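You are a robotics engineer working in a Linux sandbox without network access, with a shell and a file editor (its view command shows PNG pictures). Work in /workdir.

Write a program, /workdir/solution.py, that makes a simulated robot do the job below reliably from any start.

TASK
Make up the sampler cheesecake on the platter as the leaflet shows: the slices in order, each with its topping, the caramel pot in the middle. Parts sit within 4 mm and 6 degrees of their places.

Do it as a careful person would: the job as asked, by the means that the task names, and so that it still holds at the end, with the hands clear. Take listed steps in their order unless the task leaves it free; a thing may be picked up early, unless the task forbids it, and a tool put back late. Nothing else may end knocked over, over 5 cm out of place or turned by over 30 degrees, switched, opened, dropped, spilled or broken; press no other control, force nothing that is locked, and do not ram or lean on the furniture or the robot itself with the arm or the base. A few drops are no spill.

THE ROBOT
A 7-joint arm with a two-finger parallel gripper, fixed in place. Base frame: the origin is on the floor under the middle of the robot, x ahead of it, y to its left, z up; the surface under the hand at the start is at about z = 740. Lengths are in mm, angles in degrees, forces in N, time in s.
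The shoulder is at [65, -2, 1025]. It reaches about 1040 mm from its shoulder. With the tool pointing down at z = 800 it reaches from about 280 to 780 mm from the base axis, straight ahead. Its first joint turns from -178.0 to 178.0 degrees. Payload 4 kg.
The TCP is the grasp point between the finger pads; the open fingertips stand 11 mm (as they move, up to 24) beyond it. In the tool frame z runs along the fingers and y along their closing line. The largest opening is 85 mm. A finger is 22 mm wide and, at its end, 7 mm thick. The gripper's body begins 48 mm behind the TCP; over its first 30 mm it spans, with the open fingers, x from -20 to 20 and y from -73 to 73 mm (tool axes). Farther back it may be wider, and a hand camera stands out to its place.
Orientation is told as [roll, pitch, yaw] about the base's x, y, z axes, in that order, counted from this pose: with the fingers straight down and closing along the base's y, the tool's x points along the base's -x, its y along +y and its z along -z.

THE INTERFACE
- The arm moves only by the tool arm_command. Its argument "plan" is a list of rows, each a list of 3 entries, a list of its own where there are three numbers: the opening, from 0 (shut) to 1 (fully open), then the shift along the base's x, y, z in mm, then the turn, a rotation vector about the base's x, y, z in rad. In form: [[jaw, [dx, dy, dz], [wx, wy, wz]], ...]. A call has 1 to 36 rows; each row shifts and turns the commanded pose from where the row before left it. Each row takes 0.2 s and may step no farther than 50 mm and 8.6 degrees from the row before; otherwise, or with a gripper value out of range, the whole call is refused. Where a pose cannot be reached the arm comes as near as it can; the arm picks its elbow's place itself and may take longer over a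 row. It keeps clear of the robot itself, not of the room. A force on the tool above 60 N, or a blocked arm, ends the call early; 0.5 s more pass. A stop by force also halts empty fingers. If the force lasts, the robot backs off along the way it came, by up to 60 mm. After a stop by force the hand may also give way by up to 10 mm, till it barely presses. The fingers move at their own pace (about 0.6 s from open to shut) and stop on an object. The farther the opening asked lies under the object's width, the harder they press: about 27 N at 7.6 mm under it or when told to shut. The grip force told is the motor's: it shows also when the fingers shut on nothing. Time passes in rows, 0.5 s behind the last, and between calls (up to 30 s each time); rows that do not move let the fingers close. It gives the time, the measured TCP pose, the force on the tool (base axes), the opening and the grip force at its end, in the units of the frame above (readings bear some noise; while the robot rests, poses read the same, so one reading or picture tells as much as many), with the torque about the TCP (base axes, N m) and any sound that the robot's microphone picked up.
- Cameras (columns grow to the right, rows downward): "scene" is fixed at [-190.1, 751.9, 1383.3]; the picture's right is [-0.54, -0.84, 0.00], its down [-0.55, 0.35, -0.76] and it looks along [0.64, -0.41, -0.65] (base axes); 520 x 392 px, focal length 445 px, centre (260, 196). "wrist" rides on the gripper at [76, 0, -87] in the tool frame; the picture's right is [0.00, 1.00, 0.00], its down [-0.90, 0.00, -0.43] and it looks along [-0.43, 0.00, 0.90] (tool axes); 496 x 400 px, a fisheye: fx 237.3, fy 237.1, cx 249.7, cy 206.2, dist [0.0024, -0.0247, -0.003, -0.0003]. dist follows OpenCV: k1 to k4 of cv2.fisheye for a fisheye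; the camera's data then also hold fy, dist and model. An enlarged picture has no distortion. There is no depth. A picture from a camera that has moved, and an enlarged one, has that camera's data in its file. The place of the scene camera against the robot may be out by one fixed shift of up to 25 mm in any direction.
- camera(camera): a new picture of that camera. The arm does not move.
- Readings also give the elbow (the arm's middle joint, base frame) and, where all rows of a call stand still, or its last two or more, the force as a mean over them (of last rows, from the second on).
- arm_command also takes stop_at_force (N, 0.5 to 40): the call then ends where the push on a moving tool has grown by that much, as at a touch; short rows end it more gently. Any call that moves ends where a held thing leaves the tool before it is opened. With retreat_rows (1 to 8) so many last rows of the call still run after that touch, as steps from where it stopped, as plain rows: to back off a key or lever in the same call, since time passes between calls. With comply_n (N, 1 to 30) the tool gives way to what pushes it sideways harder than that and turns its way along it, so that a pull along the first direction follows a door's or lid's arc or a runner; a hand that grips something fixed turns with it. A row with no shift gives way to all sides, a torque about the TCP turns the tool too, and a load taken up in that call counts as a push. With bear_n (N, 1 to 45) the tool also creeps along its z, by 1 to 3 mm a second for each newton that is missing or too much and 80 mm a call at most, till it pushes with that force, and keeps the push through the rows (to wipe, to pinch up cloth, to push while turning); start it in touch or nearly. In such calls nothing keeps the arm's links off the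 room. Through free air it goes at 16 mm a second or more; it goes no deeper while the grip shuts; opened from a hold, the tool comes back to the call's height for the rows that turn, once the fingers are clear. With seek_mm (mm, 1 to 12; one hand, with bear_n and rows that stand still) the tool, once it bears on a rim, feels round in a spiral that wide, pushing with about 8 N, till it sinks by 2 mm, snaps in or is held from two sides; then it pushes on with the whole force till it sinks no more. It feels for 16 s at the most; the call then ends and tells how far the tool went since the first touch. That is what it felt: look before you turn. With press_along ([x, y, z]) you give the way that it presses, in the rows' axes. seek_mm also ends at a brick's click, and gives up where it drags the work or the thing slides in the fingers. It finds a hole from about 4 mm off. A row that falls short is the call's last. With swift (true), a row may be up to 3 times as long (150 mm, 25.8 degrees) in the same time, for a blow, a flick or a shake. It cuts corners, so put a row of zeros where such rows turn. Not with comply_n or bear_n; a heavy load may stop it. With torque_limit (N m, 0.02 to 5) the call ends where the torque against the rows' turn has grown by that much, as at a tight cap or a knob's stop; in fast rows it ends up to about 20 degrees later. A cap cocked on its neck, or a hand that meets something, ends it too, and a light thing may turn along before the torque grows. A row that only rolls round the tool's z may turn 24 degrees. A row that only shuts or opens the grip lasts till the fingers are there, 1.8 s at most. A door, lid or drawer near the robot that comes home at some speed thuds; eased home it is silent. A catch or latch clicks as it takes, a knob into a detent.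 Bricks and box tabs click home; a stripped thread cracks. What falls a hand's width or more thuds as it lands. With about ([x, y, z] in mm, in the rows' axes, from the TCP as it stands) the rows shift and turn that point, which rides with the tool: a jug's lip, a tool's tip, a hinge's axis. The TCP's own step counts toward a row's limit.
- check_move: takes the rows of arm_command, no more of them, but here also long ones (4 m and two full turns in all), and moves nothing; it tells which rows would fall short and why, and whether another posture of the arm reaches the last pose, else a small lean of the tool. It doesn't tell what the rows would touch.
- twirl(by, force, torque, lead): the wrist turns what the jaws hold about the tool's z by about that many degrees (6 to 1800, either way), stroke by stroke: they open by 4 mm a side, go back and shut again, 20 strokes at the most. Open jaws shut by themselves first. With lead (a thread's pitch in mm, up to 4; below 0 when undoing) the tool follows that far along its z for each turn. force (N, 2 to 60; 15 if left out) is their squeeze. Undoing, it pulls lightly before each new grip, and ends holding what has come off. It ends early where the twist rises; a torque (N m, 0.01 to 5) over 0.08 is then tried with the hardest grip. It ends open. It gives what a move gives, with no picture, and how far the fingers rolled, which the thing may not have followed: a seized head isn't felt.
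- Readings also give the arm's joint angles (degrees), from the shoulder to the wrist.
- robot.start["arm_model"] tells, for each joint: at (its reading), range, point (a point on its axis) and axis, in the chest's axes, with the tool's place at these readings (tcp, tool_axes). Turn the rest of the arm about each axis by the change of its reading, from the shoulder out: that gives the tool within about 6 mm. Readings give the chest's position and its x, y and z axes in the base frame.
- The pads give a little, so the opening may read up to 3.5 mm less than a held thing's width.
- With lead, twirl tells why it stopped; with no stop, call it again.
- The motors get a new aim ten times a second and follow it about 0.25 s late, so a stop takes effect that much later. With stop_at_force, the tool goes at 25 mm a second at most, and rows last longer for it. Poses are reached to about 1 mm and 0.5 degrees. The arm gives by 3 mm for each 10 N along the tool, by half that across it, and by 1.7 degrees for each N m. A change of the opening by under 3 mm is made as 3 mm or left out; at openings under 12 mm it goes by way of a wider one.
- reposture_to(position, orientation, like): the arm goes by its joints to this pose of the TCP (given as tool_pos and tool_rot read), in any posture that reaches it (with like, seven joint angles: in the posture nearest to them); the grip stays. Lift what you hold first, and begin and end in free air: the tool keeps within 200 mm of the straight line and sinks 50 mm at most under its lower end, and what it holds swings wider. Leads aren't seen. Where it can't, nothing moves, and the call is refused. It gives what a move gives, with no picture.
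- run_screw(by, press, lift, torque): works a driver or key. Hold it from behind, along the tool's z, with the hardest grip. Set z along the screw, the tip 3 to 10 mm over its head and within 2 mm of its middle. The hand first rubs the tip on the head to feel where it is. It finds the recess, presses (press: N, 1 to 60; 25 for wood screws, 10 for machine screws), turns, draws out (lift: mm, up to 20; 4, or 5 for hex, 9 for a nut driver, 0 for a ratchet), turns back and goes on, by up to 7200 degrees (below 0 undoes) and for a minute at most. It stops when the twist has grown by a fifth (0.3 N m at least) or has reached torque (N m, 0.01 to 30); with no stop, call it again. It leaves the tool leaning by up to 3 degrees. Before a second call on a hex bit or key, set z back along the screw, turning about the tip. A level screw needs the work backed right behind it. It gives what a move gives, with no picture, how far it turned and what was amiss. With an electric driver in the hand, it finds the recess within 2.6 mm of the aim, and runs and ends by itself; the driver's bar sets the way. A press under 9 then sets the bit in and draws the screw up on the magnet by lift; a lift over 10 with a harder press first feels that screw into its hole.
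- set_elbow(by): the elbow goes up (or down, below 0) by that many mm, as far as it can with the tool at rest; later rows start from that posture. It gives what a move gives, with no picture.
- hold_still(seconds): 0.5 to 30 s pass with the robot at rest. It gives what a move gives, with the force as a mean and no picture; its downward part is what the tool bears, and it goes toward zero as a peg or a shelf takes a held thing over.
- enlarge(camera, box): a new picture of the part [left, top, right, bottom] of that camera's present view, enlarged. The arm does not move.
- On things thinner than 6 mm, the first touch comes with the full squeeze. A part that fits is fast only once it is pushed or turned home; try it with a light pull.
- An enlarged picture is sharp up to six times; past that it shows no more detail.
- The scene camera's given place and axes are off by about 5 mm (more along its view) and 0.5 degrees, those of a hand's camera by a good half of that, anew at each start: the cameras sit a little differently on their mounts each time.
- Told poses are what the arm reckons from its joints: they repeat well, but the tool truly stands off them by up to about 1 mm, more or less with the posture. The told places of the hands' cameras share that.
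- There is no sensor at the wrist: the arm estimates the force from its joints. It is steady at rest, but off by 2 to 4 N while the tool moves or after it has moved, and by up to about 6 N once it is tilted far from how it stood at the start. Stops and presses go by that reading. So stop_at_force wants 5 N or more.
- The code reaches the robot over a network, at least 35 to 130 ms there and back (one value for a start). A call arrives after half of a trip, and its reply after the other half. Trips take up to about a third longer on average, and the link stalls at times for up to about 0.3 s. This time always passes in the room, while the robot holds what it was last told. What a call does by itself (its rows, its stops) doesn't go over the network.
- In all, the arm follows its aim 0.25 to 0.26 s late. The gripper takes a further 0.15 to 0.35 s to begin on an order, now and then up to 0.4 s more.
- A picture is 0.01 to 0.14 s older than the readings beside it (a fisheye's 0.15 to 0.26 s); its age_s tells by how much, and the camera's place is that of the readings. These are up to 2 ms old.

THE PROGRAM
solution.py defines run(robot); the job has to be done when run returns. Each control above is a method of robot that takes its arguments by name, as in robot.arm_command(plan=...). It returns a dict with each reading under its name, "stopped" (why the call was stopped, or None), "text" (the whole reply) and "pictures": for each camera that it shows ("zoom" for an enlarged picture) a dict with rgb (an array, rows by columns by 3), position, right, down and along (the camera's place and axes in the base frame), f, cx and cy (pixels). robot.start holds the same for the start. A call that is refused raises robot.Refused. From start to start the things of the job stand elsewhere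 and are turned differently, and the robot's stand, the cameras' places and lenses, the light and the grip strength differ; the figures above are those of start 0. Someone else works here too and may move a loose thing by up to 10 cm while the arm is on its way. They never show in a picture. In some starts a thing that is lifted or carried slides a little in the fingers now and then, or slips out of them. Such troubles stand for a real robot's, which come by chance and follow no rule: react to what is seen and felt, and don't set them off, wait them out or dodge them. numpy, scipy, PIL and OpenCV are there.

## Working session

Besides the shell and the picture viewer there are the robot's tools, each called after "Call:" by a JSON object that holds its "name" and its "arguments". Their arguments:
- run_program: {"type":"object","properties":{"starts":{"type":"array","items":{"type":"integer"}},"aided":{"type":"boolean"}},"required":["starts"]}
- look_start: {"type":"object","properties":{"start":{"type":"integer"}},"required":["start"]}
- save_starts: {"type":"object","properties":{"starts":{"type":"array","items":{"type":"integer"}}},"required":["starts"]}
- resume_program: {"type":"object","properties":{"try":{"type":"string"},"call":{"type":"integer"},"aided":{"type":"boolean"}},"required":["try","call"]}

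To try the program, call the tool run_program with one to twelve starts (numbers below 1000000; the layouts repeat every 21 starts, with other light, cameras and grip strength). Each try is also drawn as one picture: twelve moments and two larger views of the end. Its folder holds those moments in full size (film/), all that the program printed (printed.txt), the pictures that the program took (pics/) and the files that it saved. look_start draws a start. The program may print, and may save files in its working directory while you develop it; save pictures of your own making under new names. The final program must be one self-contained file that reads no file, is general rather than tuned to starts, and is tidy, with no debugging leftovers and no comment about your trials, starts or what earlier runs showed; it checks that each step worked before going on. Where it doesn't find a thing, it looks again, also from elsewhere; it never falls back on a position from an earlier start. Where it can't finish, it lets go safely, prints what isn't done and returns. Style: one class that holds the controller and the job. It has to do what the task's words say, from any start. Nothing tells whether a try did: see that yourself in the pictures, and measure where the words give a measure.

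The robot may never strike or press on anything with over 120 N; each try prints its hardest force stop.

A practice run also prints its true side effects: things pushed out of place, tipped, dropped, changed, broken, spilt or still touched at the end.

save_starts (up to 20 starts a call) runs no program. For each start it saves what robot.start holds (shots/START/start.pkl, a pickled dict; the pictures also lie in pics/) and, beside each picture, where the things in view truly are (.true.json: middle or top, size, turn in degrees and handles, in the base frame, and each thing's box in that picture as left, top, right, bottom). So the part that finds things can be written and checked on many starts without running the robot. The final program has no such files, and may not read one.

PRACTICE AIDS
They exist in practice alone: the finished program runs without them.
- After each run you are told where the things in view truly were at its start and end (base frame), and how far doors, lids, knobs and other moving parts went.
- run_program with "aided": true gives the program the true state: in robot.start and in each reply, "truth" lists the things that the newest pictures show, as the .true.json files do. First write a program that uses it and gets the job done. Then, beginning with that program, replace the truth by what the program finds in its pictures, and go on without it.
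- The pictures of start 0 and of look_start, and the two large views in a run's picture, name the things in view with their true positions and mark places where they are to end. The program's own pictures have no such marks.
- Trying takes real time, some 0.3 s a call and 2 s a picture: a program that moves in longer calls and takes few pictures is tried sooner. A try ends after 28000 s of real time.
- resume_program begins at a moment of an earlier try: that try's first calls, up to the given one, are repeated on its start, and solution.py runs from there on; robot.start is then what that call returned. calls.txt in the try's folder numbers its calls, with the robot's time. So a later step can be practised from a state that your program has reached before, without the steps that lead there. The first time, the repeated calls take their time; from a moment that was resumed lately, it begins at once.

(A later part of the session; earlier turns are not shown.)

View /workdir/runs/018_start4/film.png

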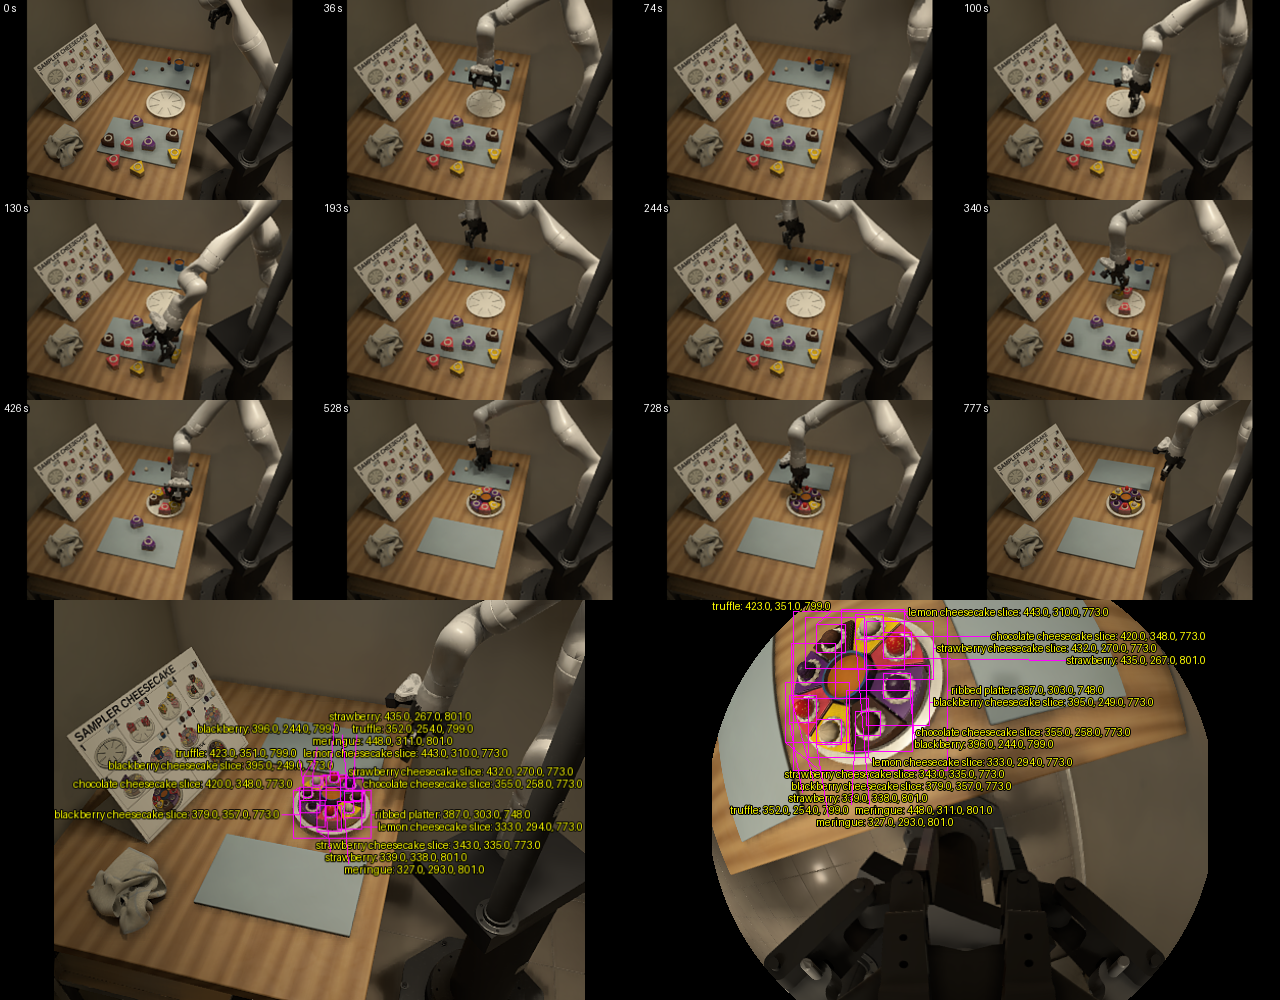

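```bash
cd /workdir && python3 - <<'EOF'
for run,rs in (('018_start2',[(296,300),(310,315),(351,358)]),('018_start4',[(275,279),(362,373)])):
    T=[eval(l) for l in open(f'runs/{run}/trace.txt')]
    for a,b in rs:
        for t in T:
            if a<=t[0]<=b: print(t[0],t[1],t[2],t[5],t[6:])
        print()
EOF
grep -h grip runs/018_start2/events.txt runs/018_start4/events.txt | awk '{print $5,$6,$7}' | tr '\n' '|'; grep -m1 TEXT runs/018_start2/events.txt; grep "inspect black" runs/018_start4/events.txt; grep -c TEXT runs/018_start[24]/events.txt
```

```text
296 511.4 [788.8, 67.3, 803.7] [-0.4, -1.0, -0.8] (63.1, 0.1, 5)
298 512.8 [789.0, 67.0, 804.1] [-0.1, -1.0, -0.8] (54.8, 19.5, 2)
299 514.5 [787.0, 63.4, 863.5] [-0.8, 0.5, -2.4] (54.8, 19.4, 6)
300 518.4 [528.6, 310.8, 870.9] [-0.6, -0.9, -2.0] (54.8, 20.3, 16)

310 538.1 [563.4, 46.9, 780.6] [0.4, 0.3, 0.0] (29.3, 0.1, 5)
312 540.2 [563.5, 46.9, 780.7] [0.4, 0.2, 0.1] (20.0, 33.6, 2)
313 540.8 [563.2, 46.7, 789.7] [1.0, -0.7, 0.4] (28.4, 0.0, 7)
314 542.7 [563.1, 46.3, 870.4] [-1.4, 0.6, -1.2] (19.1, 0.1, 7)
315 546.1 [446.4, 256.5, 1039.1] [-0.8, -0.4, -2.1] (19.1, 0.0, 14)

351 605.6 [564.2, 46.5, 780.9] [-0.7, 0.6, 0.9] (29.3, 0.0, 5)
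353 607.8 [564.3, 46.5, 781.1] [-0.6, 0.6, 0.9] (29.3, 0.6, 2)
354 609.3 [564.3, 46.5, 781.1] [-0.7, 0.6, 0.9] (24.9, 0.1, 2)
355 610.9 [564.3, 46.5, 781.1] [-0.7, 0.5, 1.0] (20.5, 9.7, 2)
356 612.9 [563.1, 46.4, 840.9] [-1.2, 1.2, -0.8] (20.5, 10.4, 7)
357 616.5 [558.0, 368.1, 880.7] [-0.5, 0.4, -0.5] (20.5, 9.8, 15)

275 498.2 [583.1, 92.3, 807.9] [-1.0, 1.1, 0.5] (63.2, 0.0, 5)
277 499.7 [583.3, 92.3, 808.2] [-1.1, 1.0, 0.6] (54.4, 3.0, 2)
278 501.7 [583.7, 92.6, 867.9] [-0.2, 0.0, -0.8] (54.4, 3.4, 7)
279 505.2 [387.3, 303.0, 870.1] [-0.8, -0.5, -1.1] (54.4, 3.3, 14)

362 651.7 [646.1, 116.4, 780.4] [-0.7, -0.2, 1.2] (29.2, 0.1, 5)
364 653.1 [647.6, 117.0, 780.6] [-0.8, 0.3, 0.5] (29.6, 0.2, 3)
365 654.5 [647.6, 117.0, 780.6] [-0.8, 0.3, 0.6] (20.0, 1.3, 2)
366 656.0 [647.6, 117.0, 780.6] [-0.7, 0.3, 0.5] (24.8, 0.0, 2)
367 658.0 [647.6, 117.0, 780.7] [-1.0, 0.3, 1.4] (18.4, 0.1, 2)
368 659.2 [647.6, 117.0, 780.8] [-0.8, 0.3, 0.5] (24.4, 0.1, 2)
369 660.5 [647.6, 117.0, 780.8] [-0.8, 0.3, 0.6] (18.4, 0.7, 2)
370 661.9 [647.6, 117.0, 780.8] [-0.7, 0.3, 0.5] (23.2, 0.0, 2)
371 663.5 [647.6, 117.0, 780.8] [-0.7, 0.3, 0.5] (18.0, 1.9, 2)
372 665.5 [647.3, 116.9, 841.3] [-0.7, -0.7, 1.0] (18.0, 1.4, 7)
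373 669.6 [379.7, 362.8, 879.5] [0.7, -0.4, 0.9] (18.0, 2.1, 17)

time: 22.2 ||time: 34.9 ||time: 81.1 ||time: 177.3 ||time: 182.4 ||time: 203.2 ||time: 213.4 ||time: 231.1 ||time: 236.5 ||time: 247.6 ||51.9 53.2 16.8|time: 282.2 ||48.3 49.5 4.3|48.3 49.5 3.7|time: 352.4 ||48.3 49.5 4.6|48.3 49.5 4.6|time: 411.8 ||48.3 49.5 3.5|48.3 49.5 3.7|time: 452.9 ||time: 474.2 ||48.3 49.5 3.4|time: 491.2 ||time: 506.8 ||53.3 54.8 19.5|19.3 20.0 33.6|time: 559.3 ||19.3 20.5 9.7|time: 690.0 ||time: 35.9 ||time: 41.7 ||time: 51.4 ||time: 189.6 ||time: 218.7 ||48.3 49.6 3.6|48.3 49.6 2.8|48.3 49.6 3.1|48.3 49.6 3.4|time: 360.0 ||48.3 49.6 2.8|48.3 49.6 3.2|time: 421.1 ||time: 442.5 ||48.3 49.6 3.3|48.3 49.6 2.9|53.3 54.4 3.0|19.3 20.8 3.7|19.3 20.8 3.2|19.3 20.8 3.2|19.3 20.8 3.7|19.3 18.0 1.9|19.3 20.0 2.7|19.1 20.0 3.3|19.1 20.0 3.3|[10 p3 t22] TEXT time: 22.2 | tool_pos: [515.5, 284.1, 877.7] | tool_rot: [-0.1, 0.0, 63.5] | contact_force: [1.6, 0.7, 1.8] | ft_torque: [-0.16, 0.5, -0.23] | width: 85.1 | grip_force: 0.0 | joint angles: [41.6, 39.9, 16.9, 82.1, -12.4, 59.8, -138.6] | elbow: [267.1, 175.8, 1346.1] | out of reach, approached as far as the arm can: row 1 | chest position: [0.2, -0.1, 1024.7] | chest axes: [[1.0, 0.0, 0.0], [0.0, 1.0, 0.0], [0.0, 0.0, 1.0]]
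[52 p22 t100] inspect blackberry slice [201.6 501.1 749.7] tilt 0 z 750.0 0.75 d=[ 0.2 -0.2 -0.3] tilt 0/0 dyaw 0.8
[58 p25 t111] inspect blackberry slice [338.4 493.2 749.4] tilt 0 z 750.0 0.74 d=[ 0.2  0.2 -0.3] tilt 0/0 dyaw 0.5
[108 p49 t200] inspect blackberry [647.4 116.8 749.3] tilt 0 z 750.0 0.73 d=[191.3  -3.8   0.5] tilt 0/0 
[114 p52 t209] inspect blackberry [456.5 120.4 749.1] tilt 0 z 750.0 0.76 d=[0.1 0.2 0.5] tilt 0/0 
runs/018_start2/events.txt:19
runs/018_start4/events.txt:8
```

```bash
cd /workdir && wc -l src/*.py && cat src/a_geo.py
```

```text
  183 src/a_geo.py
  177 src/b_vis.py
  270 src/c_map.py
  114 src/d_plan.py
  521 src/e_job.py
   61 src/z_dev.py
 1326 total
"""Make up the sampler cheesecake: find the parts with the hand camera and set them on the platter.

Lengths are in mm, angles in degrees. A thing is a namespace with a kind, a flavour and a pose (pos, rot),
whose origin is the middle of its foot; a slice's x axis runs from its narrow end to its round end.
"""
from functools import lru_cache
from itertools import combinations, islice, product
from types import SimpleNamespace

import cv2
import numpy as np
from scipy import ndimage
from scipy.spatial.transform import Rotation

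# The leaflet: flavours counter-clockwise (twice round), and the toppings in the order in which they go on.
FLAVOURS = ("strawberry", "lemon", "chocolate", "blackberry")
TOPPINGS = {"chocolate": "truffle", "strawberry": "strawberry", "blackberry": "blackberry", "lemon": "meringue"}

TABLE_Z = 740.0
BOARD_HEIGHT = 10.0
PLATTER_RADIUS, RIM_RADIUS, RIM_HEIGHT, FLOOR_HEIGHT = 96.0, 84.0, 17.0, 12.0
SLICE_MIDDLE = 55.0                     # from the cake's centre to a slice's origin
SLICE_HEIGHT, CRUST_HEIGHT = 34.5, 8.0
RING_SEAT = np.array([5.0, 0.0, 35.0])  # where the topping stands in a slice's cream ring
RING_RADIUS, RING_TUBE, RING_HEIGHT = 14.0, 3.0, 38.3
POT_WALL, CARAMEL_HEIGHT = 3.0, 42.5
PROFILES = {                            # (height, radius) of the round things
    "platter": ((0, 88), (RIM_HEIGHT, PLATTER_RADIUS)),
    "pot": ((0, 26), (4, 27.5), (27, 27.5), (50, 27.5)),
    "truffle": ((0, 8), (3, 10.1), (11, 10.5), (16.3, 9.1), (20, 5.2), (21.3, 0.5)),
    "blackberry": ((0, 7.5), (3, 10), (11, 10.5), (16, 9.5), (20, 7), (23, 3)),
    "strawberry": ((0, 8), (3, 10.1), (11, 10.5), (19, 8.3), (25, 4.5), (27, 0.5)),
    "meringue": ((0, 8), (3, 10.4), (11, 10.4), (18, 7), (26, 0.5)),
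}

UP = np.array([0.0, 0.0, 1.0])
TOOL_DOWN = np.diag([-1.0, 1.0, -1.0])
SHOULDER = np.array([60.0, 0.0, 1025.0])
UPPER_ARM, FOREARM, WRIST_TO_TCP = 420.8, 314.4, 309.5
FULL_OPENING = 85.0
CAMERA_PLACE = np.array([76.0, 0.0, -87.0])
CAMERA_AXES = np.array([[0, 1, 0], [-0.9018, 0, -0.4322], [-0.4322, 0, 0.9018]])


# ---------------------------------------------------------------- geometry

def unit(v):
    return v / np.maximum(np.linalg.norm(v, axis=-1, keepdims=True), 1e-9)


def turn(axis, degrees):
    return Rotation.from_rotvec(np.radians(degrees) * unit(np.asarray(axis, float))).as_matrix()


def heading(degrees):
    return np.array([np.cos(np.radians(degrees)), np.sin(np.radians(degrees)), 0.0])


def bearing(v):
    return np.degrees(np.arctan2(v[1], v[0]))


def wrap(degrees, period=360.0):
    return (degrees + period / 2) % period - period / 2


def angle_between(a, b):
    return np.degrees(np.arccos(np.clip(unit(a) @ unit(b), -1, 1)))


def swing(a, b):
    """The least rotation that takes direction a to direction b."""
    return turn(np.cross(a, b), angle_between(a, b))


def level_distance(a, b):
    return np.linalg.norm((a - b)[..., :2], axis=-1)


def circle(radius, height, count):
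    a = np.linspace(0, 2 * np.pi, count, endpoint=False)
    return np.c_[radius * np.cos(a), radius * np.sin(a), np.full(count, height)]


def make_thing(kind, flavour, pos, rot=np.eye(3)):
    return SimpleNamespace(kind=kind, flavour=flavour, pos=np.array(pos, float), rot=np.array(rot, float))


def posed(thing, pos, rot):
    return make_thing(thing.kind, thing.flavour, pos, rot)


def placed(thing, points):
    """Points of a thing's own frame, in the frame that it stands in."""
    return points @ thing.rot.T + thing.pos


def tilt(thing):
    return angle_between(thing.rot[:, 2], UP)


def is_topping(thing):
    return thing.kind in TOPPINGS.values()


def alike(a, b):
    return (a.kind, a.flavour) == (b.kind, b.flavour)


def name(thing):
    return thing.kind if is_topping(thing) or not thing.flavour else f"{thing.flavour} {thing.kind}"


@lru_cache
def slice_plan():
    """The corners of a slice's foot, counter-clockwise."""
    arc = [80 * heading(a) for a in np.linspace(-21.25, 21.25, 7)]
    return np.array([[30, -10.6, 0], *arc, [30, 10.6, 0]]) - [SLICE_MIDDLE, 0, 0]


@lru_cache
def mesh(kind):
    """Points on a thing's surface, dense enough to stand for it when clearances are checked."""
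    if kind == "slice":
        plan = slice_plan()
        rim = np.vstack([np.linspace(a, b, int(np.linalg.norm(b - a) / 5) + 1, endpoint=False)
                         for a, b in zip(plan, np.roll(plan, -1, 0))])
        walls = [rim + z * UP for z in np.linspace(0, SLICE_HEIGHT, 5)]
        return np.vstack(walls + [circle(RING_RADIUS + 1, RING_HEIGHT + RING_TUBE, 16) + RING_SEAT * [1, 1, 0]])
    return np.vstack([circle(r, z, 72 if r > 50 else 24) for z, r in PROFILES[kind]])


def middle(thing):
    points = mesh(thing.kind)
    return placed(thing, (points.min(0) + points.max(0)) / 2)


def lowest(thing):
    return placed(thing, mesh(thing.kind))[:, 2].min()


def radius(thing):
    return np.linalg.norm(placed(thing, mesh(thing.kind)) - middle(thing), axis=1).max()


def fingertip(opening):
    """How far the fingertips stand beyond the TCP; they swing on a four-bar link."""
    return np.sqrt(57.5 ** 2 - (opening / 2 - 5.5) ** 2) - 33


def hand_boxes(opening):
    """Boxes (low corner, high corner) in the tool frame that enclose pads, links, body, camera and wrist."""
    tip, half = fingertip(opening), opening / 2
    finger = np.array([[[-11, half, tip - 38], [11, half + 7, tip]],
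                       [[-8, half, tip - 38], [8, half + 14, tip - 9]],
                       [[-14, half, tip - 60], [14, half + 22, tip - 36]],
                       [[-20, half - 3, -78], [20, max(half + 32, 64), tip - 54]]])
    other = np.sort(finger * [1, -1, 1], axis=1)
    rest = [[[-20, -45, -78], [20, 45, -48]],
            [[-48, -48, -360], [48, 48, -78]],
            [[40, -48, -150], [100, 48, -78]]]
    return np.concatenate([finger, other, rest])


def box_corners(boxes):
    return np.stack([boxes[:, [i, j, k], [0, 1, 2]] for i, j, k in product((0, 1), repeat=3)], axis=1)


def within_reach(pos, rot, slack=0.0):
    """Whether the arm, with its elbow up, holds this tool pose with some room (less the slack) left in every joint."""
    x, _, z = rot.T
    arm = pos - WRIST_TO_TCP * z - SHOULDER
    span, out = np.linalg.norm(arm), np.hypot(*arm[:2])
    if not 290 - 5 * slack < span < 724 + slack or out < 130 - 2 * slack:
        return False
    side = unit(np.cross(arm, UP))
    bend = np.degrees(np.arccos((FOREARM ** 2 + span ** 2 - UPPER_ARM ** 2) / (2 * FOREARM * span)))
    forearm = turn(side, -bend) @ unit(arm)
    flex = np.cross(z, forearm)
    roll = angle_between(np.cross(flex, z), x)
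    return 12 - slack < angle_between(forearm, z) < 112 + slack and angle_between(flex, side) < 100 + 2 * slack \
        and roll < 158 + slack
```

```bash
cd /workdir && cat src/b_vis.py src/c_map.py
```

```text
# ---------------------------------------------------------------- pictures

def make_view(picture, eye, white):
    """A picture as log colours relative to white, with its camera and a mask of the pixels that can be used."""
    log = np.log(cv2.GaussianBlur(picture["rgb"].astype(np.float32), (0, 0), 0.9) + 4) - np.float32(white)
    centre = np.array([picture["cx"], picture["cy"]]) - 0.5
    rows, columns = np.indices(log.shape[:2])
    clear = np.hypot(columns - centre[0], rows - centre[1]) < 1.6 * picture["f"]
    return SimpleNamespace(log=log, colours=colour_masks(cv2.GaussianBlur(log, (0, 0), 1)), clear=np.uint8(clear),
                           f=picture["f"], centre=centre, eye=np.array(eye, float),
                           axes=np.array([picture["right"], picture["down"], picture["along"]], float))


def changed(record, **values):
    return SimpleNamespace(**{**vars(record), **values})


def mounted(view, mount):
    """The view with its camera corrected by the shift and turn of its mount."""
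    return changed(view, eye=view.eye + mount[:3] @ view.axes,
                   axes=Rotation.from_rotvec(mount[3:]).as_matrix().T @ view.axes)


def project(view, points):
    local = (points - view.eye) @ view.axes.T
    return local[..., :2] / np.maximum(local[..., 2:], 1.0) * view.f + view.centre


def sample(view, points, image=None):
    """The picture's values where these points (an array of rows and columns of them) show."""
    at = np.clip(project(view, points), -9, 9999).astype(np.float32)
    if image is None:
        return cv2.remap(view.log, at, None, cv2.INTER_LINEAR, borderMode=cv2.BORDER_REPLICATE)
    return cv2.remap(image, at, None, cv2.INTER_NEAREST)


def blank_out(view, points, margin=1.0):
    """Mark the convex body round these points as hiding what lies behind it."""
    depth = (points - view.eye) @ view.axes[2]
    if depth.min() > 5:
        hull = cv2.convexHull(np.clip(project(view, points), -9999, 9999).round().astype(np.int32))
        cv2.fillConvexPoly(view.clear, hull, 0)
        cv2.polylines(view.clear, [hull], True, 0, int(min(2 * margin * view.f / depth.mean(), 99)) + 1)


def hidden_by(view, others, target):
    """The view without what the other things may hide of the target."""
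    view = changed(view, clear=view.clear.copy())
    limit = np.inf if target.kind == "platter" else level_distance(middle(target), view.eye)
    for other in others:
        points = placed(other, mesh(other.kind))
        points = points[level_distance(points, view.eye) < limit]
        if len(points) > 2:
            blank_out(view, points)
    return view


# ---------------------------------------------------------------- fitting shapes to edges

def slice_edges(eye):
    """Points and tangents of the edges of a slice that show from eye, in the slice's frame."""
    plan = slice_plan()
    ahead = np.roll(plan, -1, 0)
    along = unit(ahead - plan)
    facing = np.sum(np.cross(along, UP) * unit(eye - plan - 17 * UP), axis=1)
    above = eye[2] > SLICE_HEIGHT
    parts = []
    for a, b, tangent, front in zip(plan, ahead, along, facing):
        count = int(np.linalg.norm(b - a) / 3)
        line = a + (np.arange(count)[:, None] + 0.5) / count * (b - a)
        for z, shows in ((SLICE_HEIGHT, above or front > 0), (CRUST_HEIGHT, front > 0.3),
                         (0, front > 0.1 or not above)):
            if shows:
                parts.append((line + z * UP, np.tile(tangent, (count, 1))))
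    for corner in plan[facing * np.roll(facing, 1) < 0]:
        if abs(unit(eye - corner)[2]) < 0.95:
            parts.append((corner + np.linspace(4, 31, 8)[:, None] * UP, np.tile(UP, (8, 1))))
    points, tangents = map(np.vstack, zip(*parts))
    if not above:
        return points, tangents
    ray = unit(eye - points)
    at_ring = points + ray * ((RING_HEIGHT - points[:, 2]) / ray[:, 2])[:, None]
    shows = level_distance(at_ring, RING_SEAT) > RING_RADIUS + RING_TUBE + 1
    spokes = circle(1, 0, 24)
    ring, tangent = RING_SEAT * [1, 1, 0] + RING_HEIGHT * UP + RING_RADIUS * spokes, np.cross(UP, spokes)
    tube = RING_TUBE * unit(np.cross(tangent, eye - ring))
    return np.vstack([points[shows], ring + tube, ring - tube]), np.vstack([tangents[shows], tangent, tangent])


def silhouette(kind, eye, count=48):
    """Points and tangents along the outline of a convex thing as seen from eye, in the thing's frame."""
    points = mesh(kind)
    look = unit(points.mean(0) - eye)
    across = unit(np.cross(look, [0.6, 0.8, 0.01]))
    local = (points - eye) @ np.array([across, np.cross(look, across), look]).T
    flat = (local[:, :2] / local[:, 2:] * 1000).astype(np.float32)
    order = cv2.convexHull(flat, returnPoints=False)[:, 0]
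    order = np.r_[order, order[0]]
    run = np.r_[0, np.cumsum(np.linalg.norm(np.diff(flat[order], axis=0), axis=1))]
    at = np.linspace(0, run[-1], 2 * count, endpoint=False)
    loop = np.stack([np.interp(at, run, c) for c in points[order].T], axis=1)
    return loop[::2], unit(loop[1::2] - np.roll(loop[1::2], 1, 0))


def edges(thing, eye):
    """Points on the edges of a thing that show from eye, and the directions across these edges."""
    local_eye = (eye - thing.pos) @ thing.rot
    if thing.kind == "slice":
        points, tangents = slice_edges(local_eye)
    elif thing.kind == "platter":
        points = np.vstack([circle(r, RIM_HEIGHT, 72) for r in (PLATTER_RADIUS, RIM_RADIUS)])
        tangents = unit(np.cross(UP, points))
    else:
        points, tangents = silhouette(thing.kind, local_eye)
        if thing.kind == "pot" and local_eye[2] > 60:
            height, outer = PROFILES["pot"][-1]
            filling = circle(outer - POT_WALL, CARAMEL_HEIGHT, 48)
            filling = filling[filling[:, :2] @ local_eye[:2] < 0]
            rim = np.vstack([circle(outer, height, 48), circle(outer - POT_WALL, height, 48), filling])
            points, tangents = np.vstack([points, rim]), np.vstack([tangents, unit(np.cross(UP, rim))])
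    return placed(thing, points), unit(np.cross(tangents, points - local_eye)) @ thing.rot.T


def find_edges(view, thing, reach):
    """Search across the thing's edges. Gives the points, normals, offsets to the edges found, and their strength."""
    points, normals = edges(thing, view.eye)
    keep = sample(view, points[None], view.clear)[0] > 0
    points, normals = points[keep], normals[keep]
    if not len(points):
        return points, normals, np.zeros(0), np.zeros(0)
    pixel = np.linalg.norm(points.mean(0) - view.eye) / view.f
    step = max(0.7 * pixel, reach / 12, 0.15)
    count = max(int(round(reach / step)), 2)
    offsets = np.arange(-count - 1, count + 2) * step
    lines = points[:, None] + offsets[:, None] * normals[:, None]
    aside = max(pixel, 0.4) * unit(np.cross(normals, points - view.eye))[:, None]
    colours = sum(sample(view, lines + k * aside) for k in (-1, 0, 1)) / 3
    change = colours[:, 2:] - colours[:, :-2]
    strength = np.linalg.norm(change - 0.6 * change.mean(2, keepdims=True), axis=2)
    offsets = offsets[1:-1]
    best = np.argmax(strength * np.exp(-0.5 * (offsets / reach) ** 2), axis=1)
    rows, inner = np.arange(len(points)), np.clip(best, 1, len(offsets) - 2)
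    before, peak, after = (strength[rows, inner + k] for k in (-1, 0, 1))
    between = np.clip(0.5 * (before - after) / np.minimum(before - 2 * peak + after, -1e-6), -1, 1)
    return points, normals, offsets[inner] + step * between, peak / (peak + 0.04)


def edge_equations(view, thing, reach):
    """Weighted equations for a small shift and turn of the thing about its origin that meets the edges found."""
    points, normals, offsets, strength = find_edges(view, thing, reach)
    pixel = np.linalg.norm(thing.pos - view.eye) / view.f
    weights = np.sqrt(strength / (1 + (offsets / (0.5 * reach)) ** 2)) / max(pixel, 0.3)
    return np.c_[normals, np.cross(points - thing.pos, normals)] * weights[:, None], offsets * weights


def fit(thing, views, reaches, free=(0, 1, 2, 3, 4, 5)):
    """Move a thing onto its edges in the views. Free lists what may change: shifts along and turns about x, y, z."""
    free = list(free)
    damping = np.diag([1.0, 1.0, 1.0, 150.0, 150.0, 150.0])[np.ix_(free, free)]
    for reach in reaches:
        rows, offsets = zip(*(edge_equations(view, thing, reach) for view in views))
        rows, step = np.vstack(rows)[:, free], np.zeros(6)
        step[free] = np.linalg.solve(rows.T @ rows + damping, rows.T @ np.concatenate(offsets))
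        thing = posed(thing, thing.pos + step[:3], Rotation.from_rotvec(step[3:]).as_matrix() @ thing.rot)
    return thing


def agreement(thing, views):
    """The share of a thing's edges that the views bear out: near 0.7 or more where it truly is."""
    scores = []
    for view in views:
        slack = max(0.6, np.linalg.norm(thing.pos - view.eye) / view.f)
        _, _, offsets, strength = find_edges(view, thing, 3 * slack)
        scores.append(strength * np.exp(-0.5 * (offsets / slack) ** 2))
    scores = np.concatenate(scores)
    return scores.sum() / max(len(scores), 15)

# ---------------------------------------------------------------- finding things

CELL = 2.0
OVERVIEW, SURVEY = (110, 50, 390, 330), (100, 30, 400, 330)  # parts of the hand camera's picture
TINTS = (*FLAVOURS, "caramel", "cream")
WOOD_TO_WHITE = np.array([-0.41, -0.62, -0.88])
LEAFLET_SLANT = 0.3                     # the least that the leaflet's stand leans back for each mm of height


def colour_masks(log):
    """Which pixels look like what. Only tints count, so that shadows and exposure matter little."""
    red, blue = log[..., 0] - log[..., 1], log[..., 2] - log[..., 1]
    masks = {"wood": (abs(red - 0.24) < 0.11) & (abs(blue + 0.32) < 0.14) & (abs(red + blue + 0.07) < 0.085),
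             "board": (abs(red + 0.1) < 0.075) & (abs(blue - 0.07) < 0.08),
             "white": (abs(red - 0.04) < 0.075) & (abs(blue + 0.065) < 0.1),
             "cream": (abs(red - 0.075) < 0.075) & (abs(blue + 0.14) < 0.085),
             "strawberry": (red > 0.6) & (red + blue > 0.45) & (blue < 0.4),
             "lemon": (blue < -0.7) & (red < 0.4),
             "chocolate": (red > 0.15) & (red < 0.6) & (red + blue > 0.06) & (blue < 0.05),
             "blackberry": (blue > 0.18) & (red > 0.08),
             "caramel": ((red > 0.4) & (red + blue < 0) & (blue < -0.6)) | ((red < -0.22) & (blue > 0.12))}
    return {name: mask.astype(np.uint8) for name, mask in masks.items()}


def colour_name(thing):
    return "cream" if thing.kind == "meringue" else thing.flavour


def level_grid(centre, half, cell=CELL):
    x, y = np.meshgrid(*(np.arange(c - half, c + half, cell) for c in centre[:2]))
    return np.stack([x, y, np.zeros_like(x)], axis=-1)


def disc(size):
    return cv2.getStructuringElement(cv2.MORPH_ELLIPSE, (2 * int(size / CELL) + 1,) * 2)


def disc_mean(image, size):
    return cv2.filter2D(image.astype(np.float32), -1, disc(size) / np.float32(disc(size).sum()))


def peaks(score, least, apart):
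    """Cells of the highest scores, best first, no two of them nearer than apart."""
    score = score.copy()
    while score.max() > least:
        row, column = np.unravel_index(score.argmax(), score.shape)
        yield row, column
        cv2.circle(score, (int(column), int(row)), int(apart / CELL), 0, -1)


def find_platter(view, around):
    """Where the view best shows a rim of the platter's size that is lighter than its surroundings all round."""
    grid = level_grid(around, 750, 4.0) + (TABLE_Z + RIM_HEIGHT) * UP
    light = sample(view, grid).min(axis=2)
    seen = sample(view, grid, view.clear).astype(bool)
    votes = np.zeros(light.shape)
    for spoke in circle(1, 0, 48):
        inner, outer = (np.round(-spoke[1::-1] * r / 4).astype(int) for r in (89, 104))
        contrast = np.roll(light, inner, (0, 1)) - np.roll(light, outer, (0, 1))
        votes += np.clip(contrast, -0.1, 0.25) * np.roll(seen, inner, (0, 1)) * np.roll(seen, outer, (0, 1))
    guess = make_thing("platter", None, grid[np.unravel_index(votes.argmax(), votes.shape)] - RIM_HEIGHT * UP)
    return fit(guess, [view], (6, 4, 3, 2), (0, 1))


def calibrate(views, platter):
    """The platter's place and the camera's mount that best suit views of the platter from all round."""
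    prior, mount = np.diag([0.01] * 2 + [1 / 3 ** 2] * 3 + [1 / 0.006 ** 2] * 3), np.zeros(6)
    for step, reach in enumerate((3, 3, 3, 2, 1.5, 1, 1)):
        rows, offsets = [], []
        for view in [mounted(view, mount) for view in views]:
            seen = find_platter(view, platter.pos) if step == 0 else platter
            equations, offset = edge_equations(view, seen, reach)
            shifts = equations[:, :3]
            turns = equations[:, 3:] + np.cross(seen.pos - view.eye, shifts)
            rows.append(np.c_[shifts[:, :2], -shifts @ view.axes.T, -turns @ view.axes.T])
            offsets.append(offset + shifts @ (seen.pos - platter.pos))
        rows = np.vstack(rows)
        change = np.linalg.solve(rows.T @ rows + prior, rows.T @ np.concatenate(offsets) - prior @ np.r_[0, 0, mount])
        platter, mount = posed(platter, platter.pos + [*change[:2], 0], platter.rot), mount + change[2:]
    return platter, mount


def rib_bearing(platter, views):
    """The bearing of one of the ribs of the empty platter: the darkest of the spokes, taken eight at a time."""
    angles = np.arange(0, 360, 0.5)
    spokes = circle(1, 0, len(angles))[:, None] * np.linspace(42, 76, 18)[:, None] + platter.pos + FLOOR_HEIGHT * UP
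    darkness = 0
    for view in views:
        light = sample(view, spokes).mean(axis=2)
        dip = ndimage.median_filter(light, (25, 1), mode="wrap") - light
        darkness = darkness + (np.clip(dip, 0, 0.3) * sample(view, spokes, view.clear)).mean(axis=1)
    darkness = ndimage.gaussian_filter1d(darkness.reshape(8, -1).sum(axis=0), 3, mode="wrap")
    return angles[darkness.argmax()]


def vote(views, grid, name):
    """The share of the views that see this colour at each point of the grid. Glare lies straight under a camera."""
    seen, count = 1e-3, 0
    for view in views:
        weight = sample(view, grid, view.clear) * np.where(level_distance(grid, view.eye) < 70, 0.2, 1.0)
        seen, count = seen + weight, count + weight * sample(view, grid, view.colours[name])
    return count / seen


def patches(mask, least_area):
    """The outlines of the large patches of a mask, the largest first."""
    mask = cv2.morphologyEx(mask.astype(np.uint8), cv2.MORPH_OPEN, disc(5))
    outlines = cv2.findContours(mask, cv2.RETR_EXTERNAL, cv2.CHAIN_APPROX_NONE)[0]
    return sorted((o for o in outlines if cv2.contourArea(o) * CELL ** 2 > least_area), key=cv2.contourArea)[::-1]


def filled(shape, outline):
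    return cv2.fillPoly(np.zeros(shape, np.uint8), [np.round(outline).astype(np.int32)], 1) > 0


def longest_line(points, ways):
    """Of the lines across any of these directions, the one with the most points on it: its direction and offset."""
    best = (0,)
    for way in ways:
        along = np.sort(points @ way)
        counts = np.searchsorted(along, along + 2 * CELL) - np.arange(len(along))
        if counts.max() > best[0]:
            best = counts.max(), way, along[counts.argmax()] + CELL
    return best[1:]


def map_table(views, platter):
    """The table as a grid: its heights, the room free of leaflet and cloth, what stands up from it, and the wall."""
    grid = level_grid(platter.pos, 700) + TABLE_Z * UP
    shape = grid.shape[:2]
    off_platter = level_distance(grid, platter.pos) > PLATTER_RADIUS + 8
    height, clutter = np.full(shape, TABLE_Z), [np.zeros((0, 3))]
    for outline in patches((vote(views, grid + BOARD_HEIGHT * UP, "board") > 0.4) & off_platter, 20000):
        board = filled(shape, cv2.boxPoints(cv2.minAreaRect(outline)))
        height[board] += BOARD_HEIGHT
        clutter.append(grid[board & ~ndimage.binary_erosion(board)] + BOARD_HEIGHT * UP)

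    wood = vote(views, grid, "wood") > 0.3
    outline = np.vstack(patches(wood | (height > TABLE_Z), 20000))[:, 0]
    border = grid[outline[:, 1], outline[:, 0]]
    facing = bearing(platter.pos - SHOULDER)
    back, front = longest_line(border, [heading(facing + a) for a in np.arange(-50, 50, 0.25)])
    right = np.cross(back, UP)
    top = (grid @ back > front) & (level_distance(grid, SHOULDER) < 1000)
    for side in (-right, right):
        edge = longest_line(border[(border - platter.pos) @ side > 2 * PLATTER_RADIUS], [side])[1]
        top &= grid @ side < edge

    blocked = ~top | (sum(sample(view, grid, view.clear) for view in views) == 0)
    for outline in patches((vote(views, grid, "white") > 0.5) & ~wood & top & off_platter, 8000):
        blocked |= filled(shape, cv2.convexHull(outline)) & ~wood
        foot = grid[outline[::5, 0, 1], outline[::5, 0, 0]]
        clutter += [foot + z * (UP + LEAFLET_SLANT * back) for z in range(0, 300, 15)]
    rooms = ndimage.label(~blocked)[0]
    free = rooms == np.bincount(rooms[~blocked]).argmax()
    return SimpleNamespace(grid=grid, height=height, room=CELL * ndimage.distance_transform_edt(free),
                           clutter=np.vstack(clutter), right=right, wall=edge)


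def cells(table, points):
    at = np.clip(np.round((points - table.grid[0, 0])[..., :2] / CELL).astype(int), 0, len(table.grid) - 1)
    return at[..., 1], at[..., 0]


def candidates(views, table, kinds, height, size):
    """Things of these kinds and flavours where the views see patches of their colours; the clearest first."""
    found = []
    for kind, flavour in kinds:
        share = vote(views, table.grid + height * UP, colour_name(make_thing(kind, flavour, UP)))
        score = (disc_mean(share, size) - disc_mean(share, 2.5 * size)) * (table.room > 5)
        rank = 0.5 if flavour == "chocolate" else 1.0  # a washed-out red looks brown
        for cell in peaks(score, 0.35 if kind in TOPPINGS.values() else 0.15, 2.2 * size):
            found.append((rank * score[cell], make_thing(kind, flavour, [*table.grid[cell][:2], table.height[cell]])))
    kept = []
    for _, thing in sorted(found, key=lambda pair: -pair[0]):
        if all(level_distance(thing.pos, other.pos) > 1.8 * size for other in kept):
            kept.append(thing)
    return kept


def showing(thing, views):
    """The views that show most of a thing."""
    return [view for view in views if sample(view, placed(thing, mesh(thing.kind))[None], view.clear).mean() > 0.5]


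def best_fit(guesses, views, reaches, free=range(6), score=agreement):
    return max((fit(guess, views, reaches, free) for guess in guesses), key=lambda thing: score(thing, views))


def turned(thing, rot):
    """The thing with another rotation, but the same middle."""
    other = posed(thing, thing.pos, rot)
    return posed(thing, thing.pos + middle(thing) - middle(other), rot)


def likeness(thing, views):
    """Agreement, if each view may be a little out of line with the others."""
    return np.mean([agreement(fit(thing, [view], (1.5, 1), (0, 1, 2)), [view]) for view in views])


def find_level_pose(guess, views):
    """Fit a thing of which only the place is roughly known, taking it to stand upright."""
    if guess.kind == "slice":
        spun = [turned(guess, turn(UP, a)) for a in range(0, 360, 30)]
        return best_fit(spun, views, (10, 10, 8, 6, 4, 3, 2), (0, 1, 2, 5))
    reach = 4 if is_topping(guess) else 8
    shifted = [posed(guess, guess.pos + shift, np.eye(3)) for shift in np.vstack([np.zeros(3), circle(reach, 0, 6)])]
    return fit(best_fit(shifted, views, (reach, 0.8 * reach, 3, 2), (0, 1)), views, (3, 2, 1.5), (0, 1, 2))


def find_large_pose(guess, views):
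    """Fit a slice or the pot: level or leaning on an edge first, then a slice that lies on another face."""
    level = find_level_pose(guess, views)
    leans = [np.eye(3)] + [turn(heading(a), 17) for a in range(0, 360, 60)]
    found = best_fit([turned(level, lean @ level.rot) for lean in leans], views, (7, 6, 5, 4, 3, 2, 1.5))
    if guess.kind == "slice" and agreement(found, views) < 0.5:
        faces = [swing(down, -UP) for down in (heading(112.5), heading(-112.5), heading(0), heading(180))]
        rests = [turn(UP, a) @ face for a in range(0, 360, 30) for face in faces + [turn(heading(0), 180)]]
        found = best_fit([found] + [turned(guess, rest) for rest in rests], views, (10, 8, 7, 6, 5, 4, 3, 2, 1.5))
    return found


def find_topping_pose(guess, views, support):
    """Fit a topping in whichever way it stands or lies; support(points) tells how high the surface under it is."""
    def score(thing, _):
        points = placed(thing, mesh(thing.kind))
        gap = (points[:, 2] - support(points)).min() + 0.5
        return likeness(thing, views) - 0.02 * np.clip(abs(gap) - 1, 0, 5) + 0.02 * (tilt(thing) < 12)

    rough = fit(guess, views, (6, 5, 4, 3), (0, 1, 2))
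    poses = [turn(heading(a), lean) for lean, count in ((0, 1), (50, 4), (97, 10), (140, 6), (180, 1))
             for a in np.arange(count) * 360 / count]
    return best_fit([turned(rough, rot) for rot in poses], views, (3, 3, 2, 2, 1.5, 1.5), score=score)


def colour_share(thing, views):
    """How much of the thing shows its colour, in the view that shows it best."""
    points = mesh(thing.kind)
    inside = placed(thing, points.mean(axis=0) + 0.6 * (points - points.mean(axis=0)))[None]
    return max(sample(view, inside, view.colours[colour_name(thing)] & view.clear).mean() for view in views)



def at_rest(thing, levels):
    """The thing as it must stand on a surface at one of these heights, if it is close to that."""
    axis, lean = thing.rot[:, 2], tilt(thing)
    if lean < (30 if is_topping(thing) else 3):
        thing = turned(thing, swing(axis, UP) @ thing.rot)
    elif thing.kind != "slice":
        thing = turned(thing, turn(UP, bearing(axis)) @ turn(heading(90), lean))
    gap = min((level - lowest(thing) for level in levels), key=abs)
    return posed(thing, thing.pos + gap * UP, thing.rot) if abs(gap) < 2 else thing


def find_held_pose(held, view):
    """How a thing appears to sit between the pads, along which it may have slid or turned; all in the tool frame."""
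    guesses = [turned(posed(held, held.pos + slide * UP, held.rot), turn(heading(90), angle) @ held.rot)
               for slide, angle in product((0, 5, 10), (0, -12, 12))]
    free = (2,) if is_topping(held) else (0, 2, 4)
    slid = best_fit(guesses, [view], (4, 3, 2, 1.5, 1, 0.7, 0.7), free)
    same = fit(held, [view], (2, 1.5, 1, 0.7, 0.7), free)
    return slid if agreement(slid, [view]) > agreement(same, [view]) + 0.05 else same


def differ(a, b, distance, angle):
    """Whether two poses of a thing are farther apart than this; a round thing's spin doesn't count."""
    axes = (0, 2) if a.kind == "slice" else (2,)
    return np.linalg.norm(middle(a) - middle(b)) > distance \
        or any(angle_between(a.rot[:, k], b.rot[:, k]) > angle for k in axes)
```

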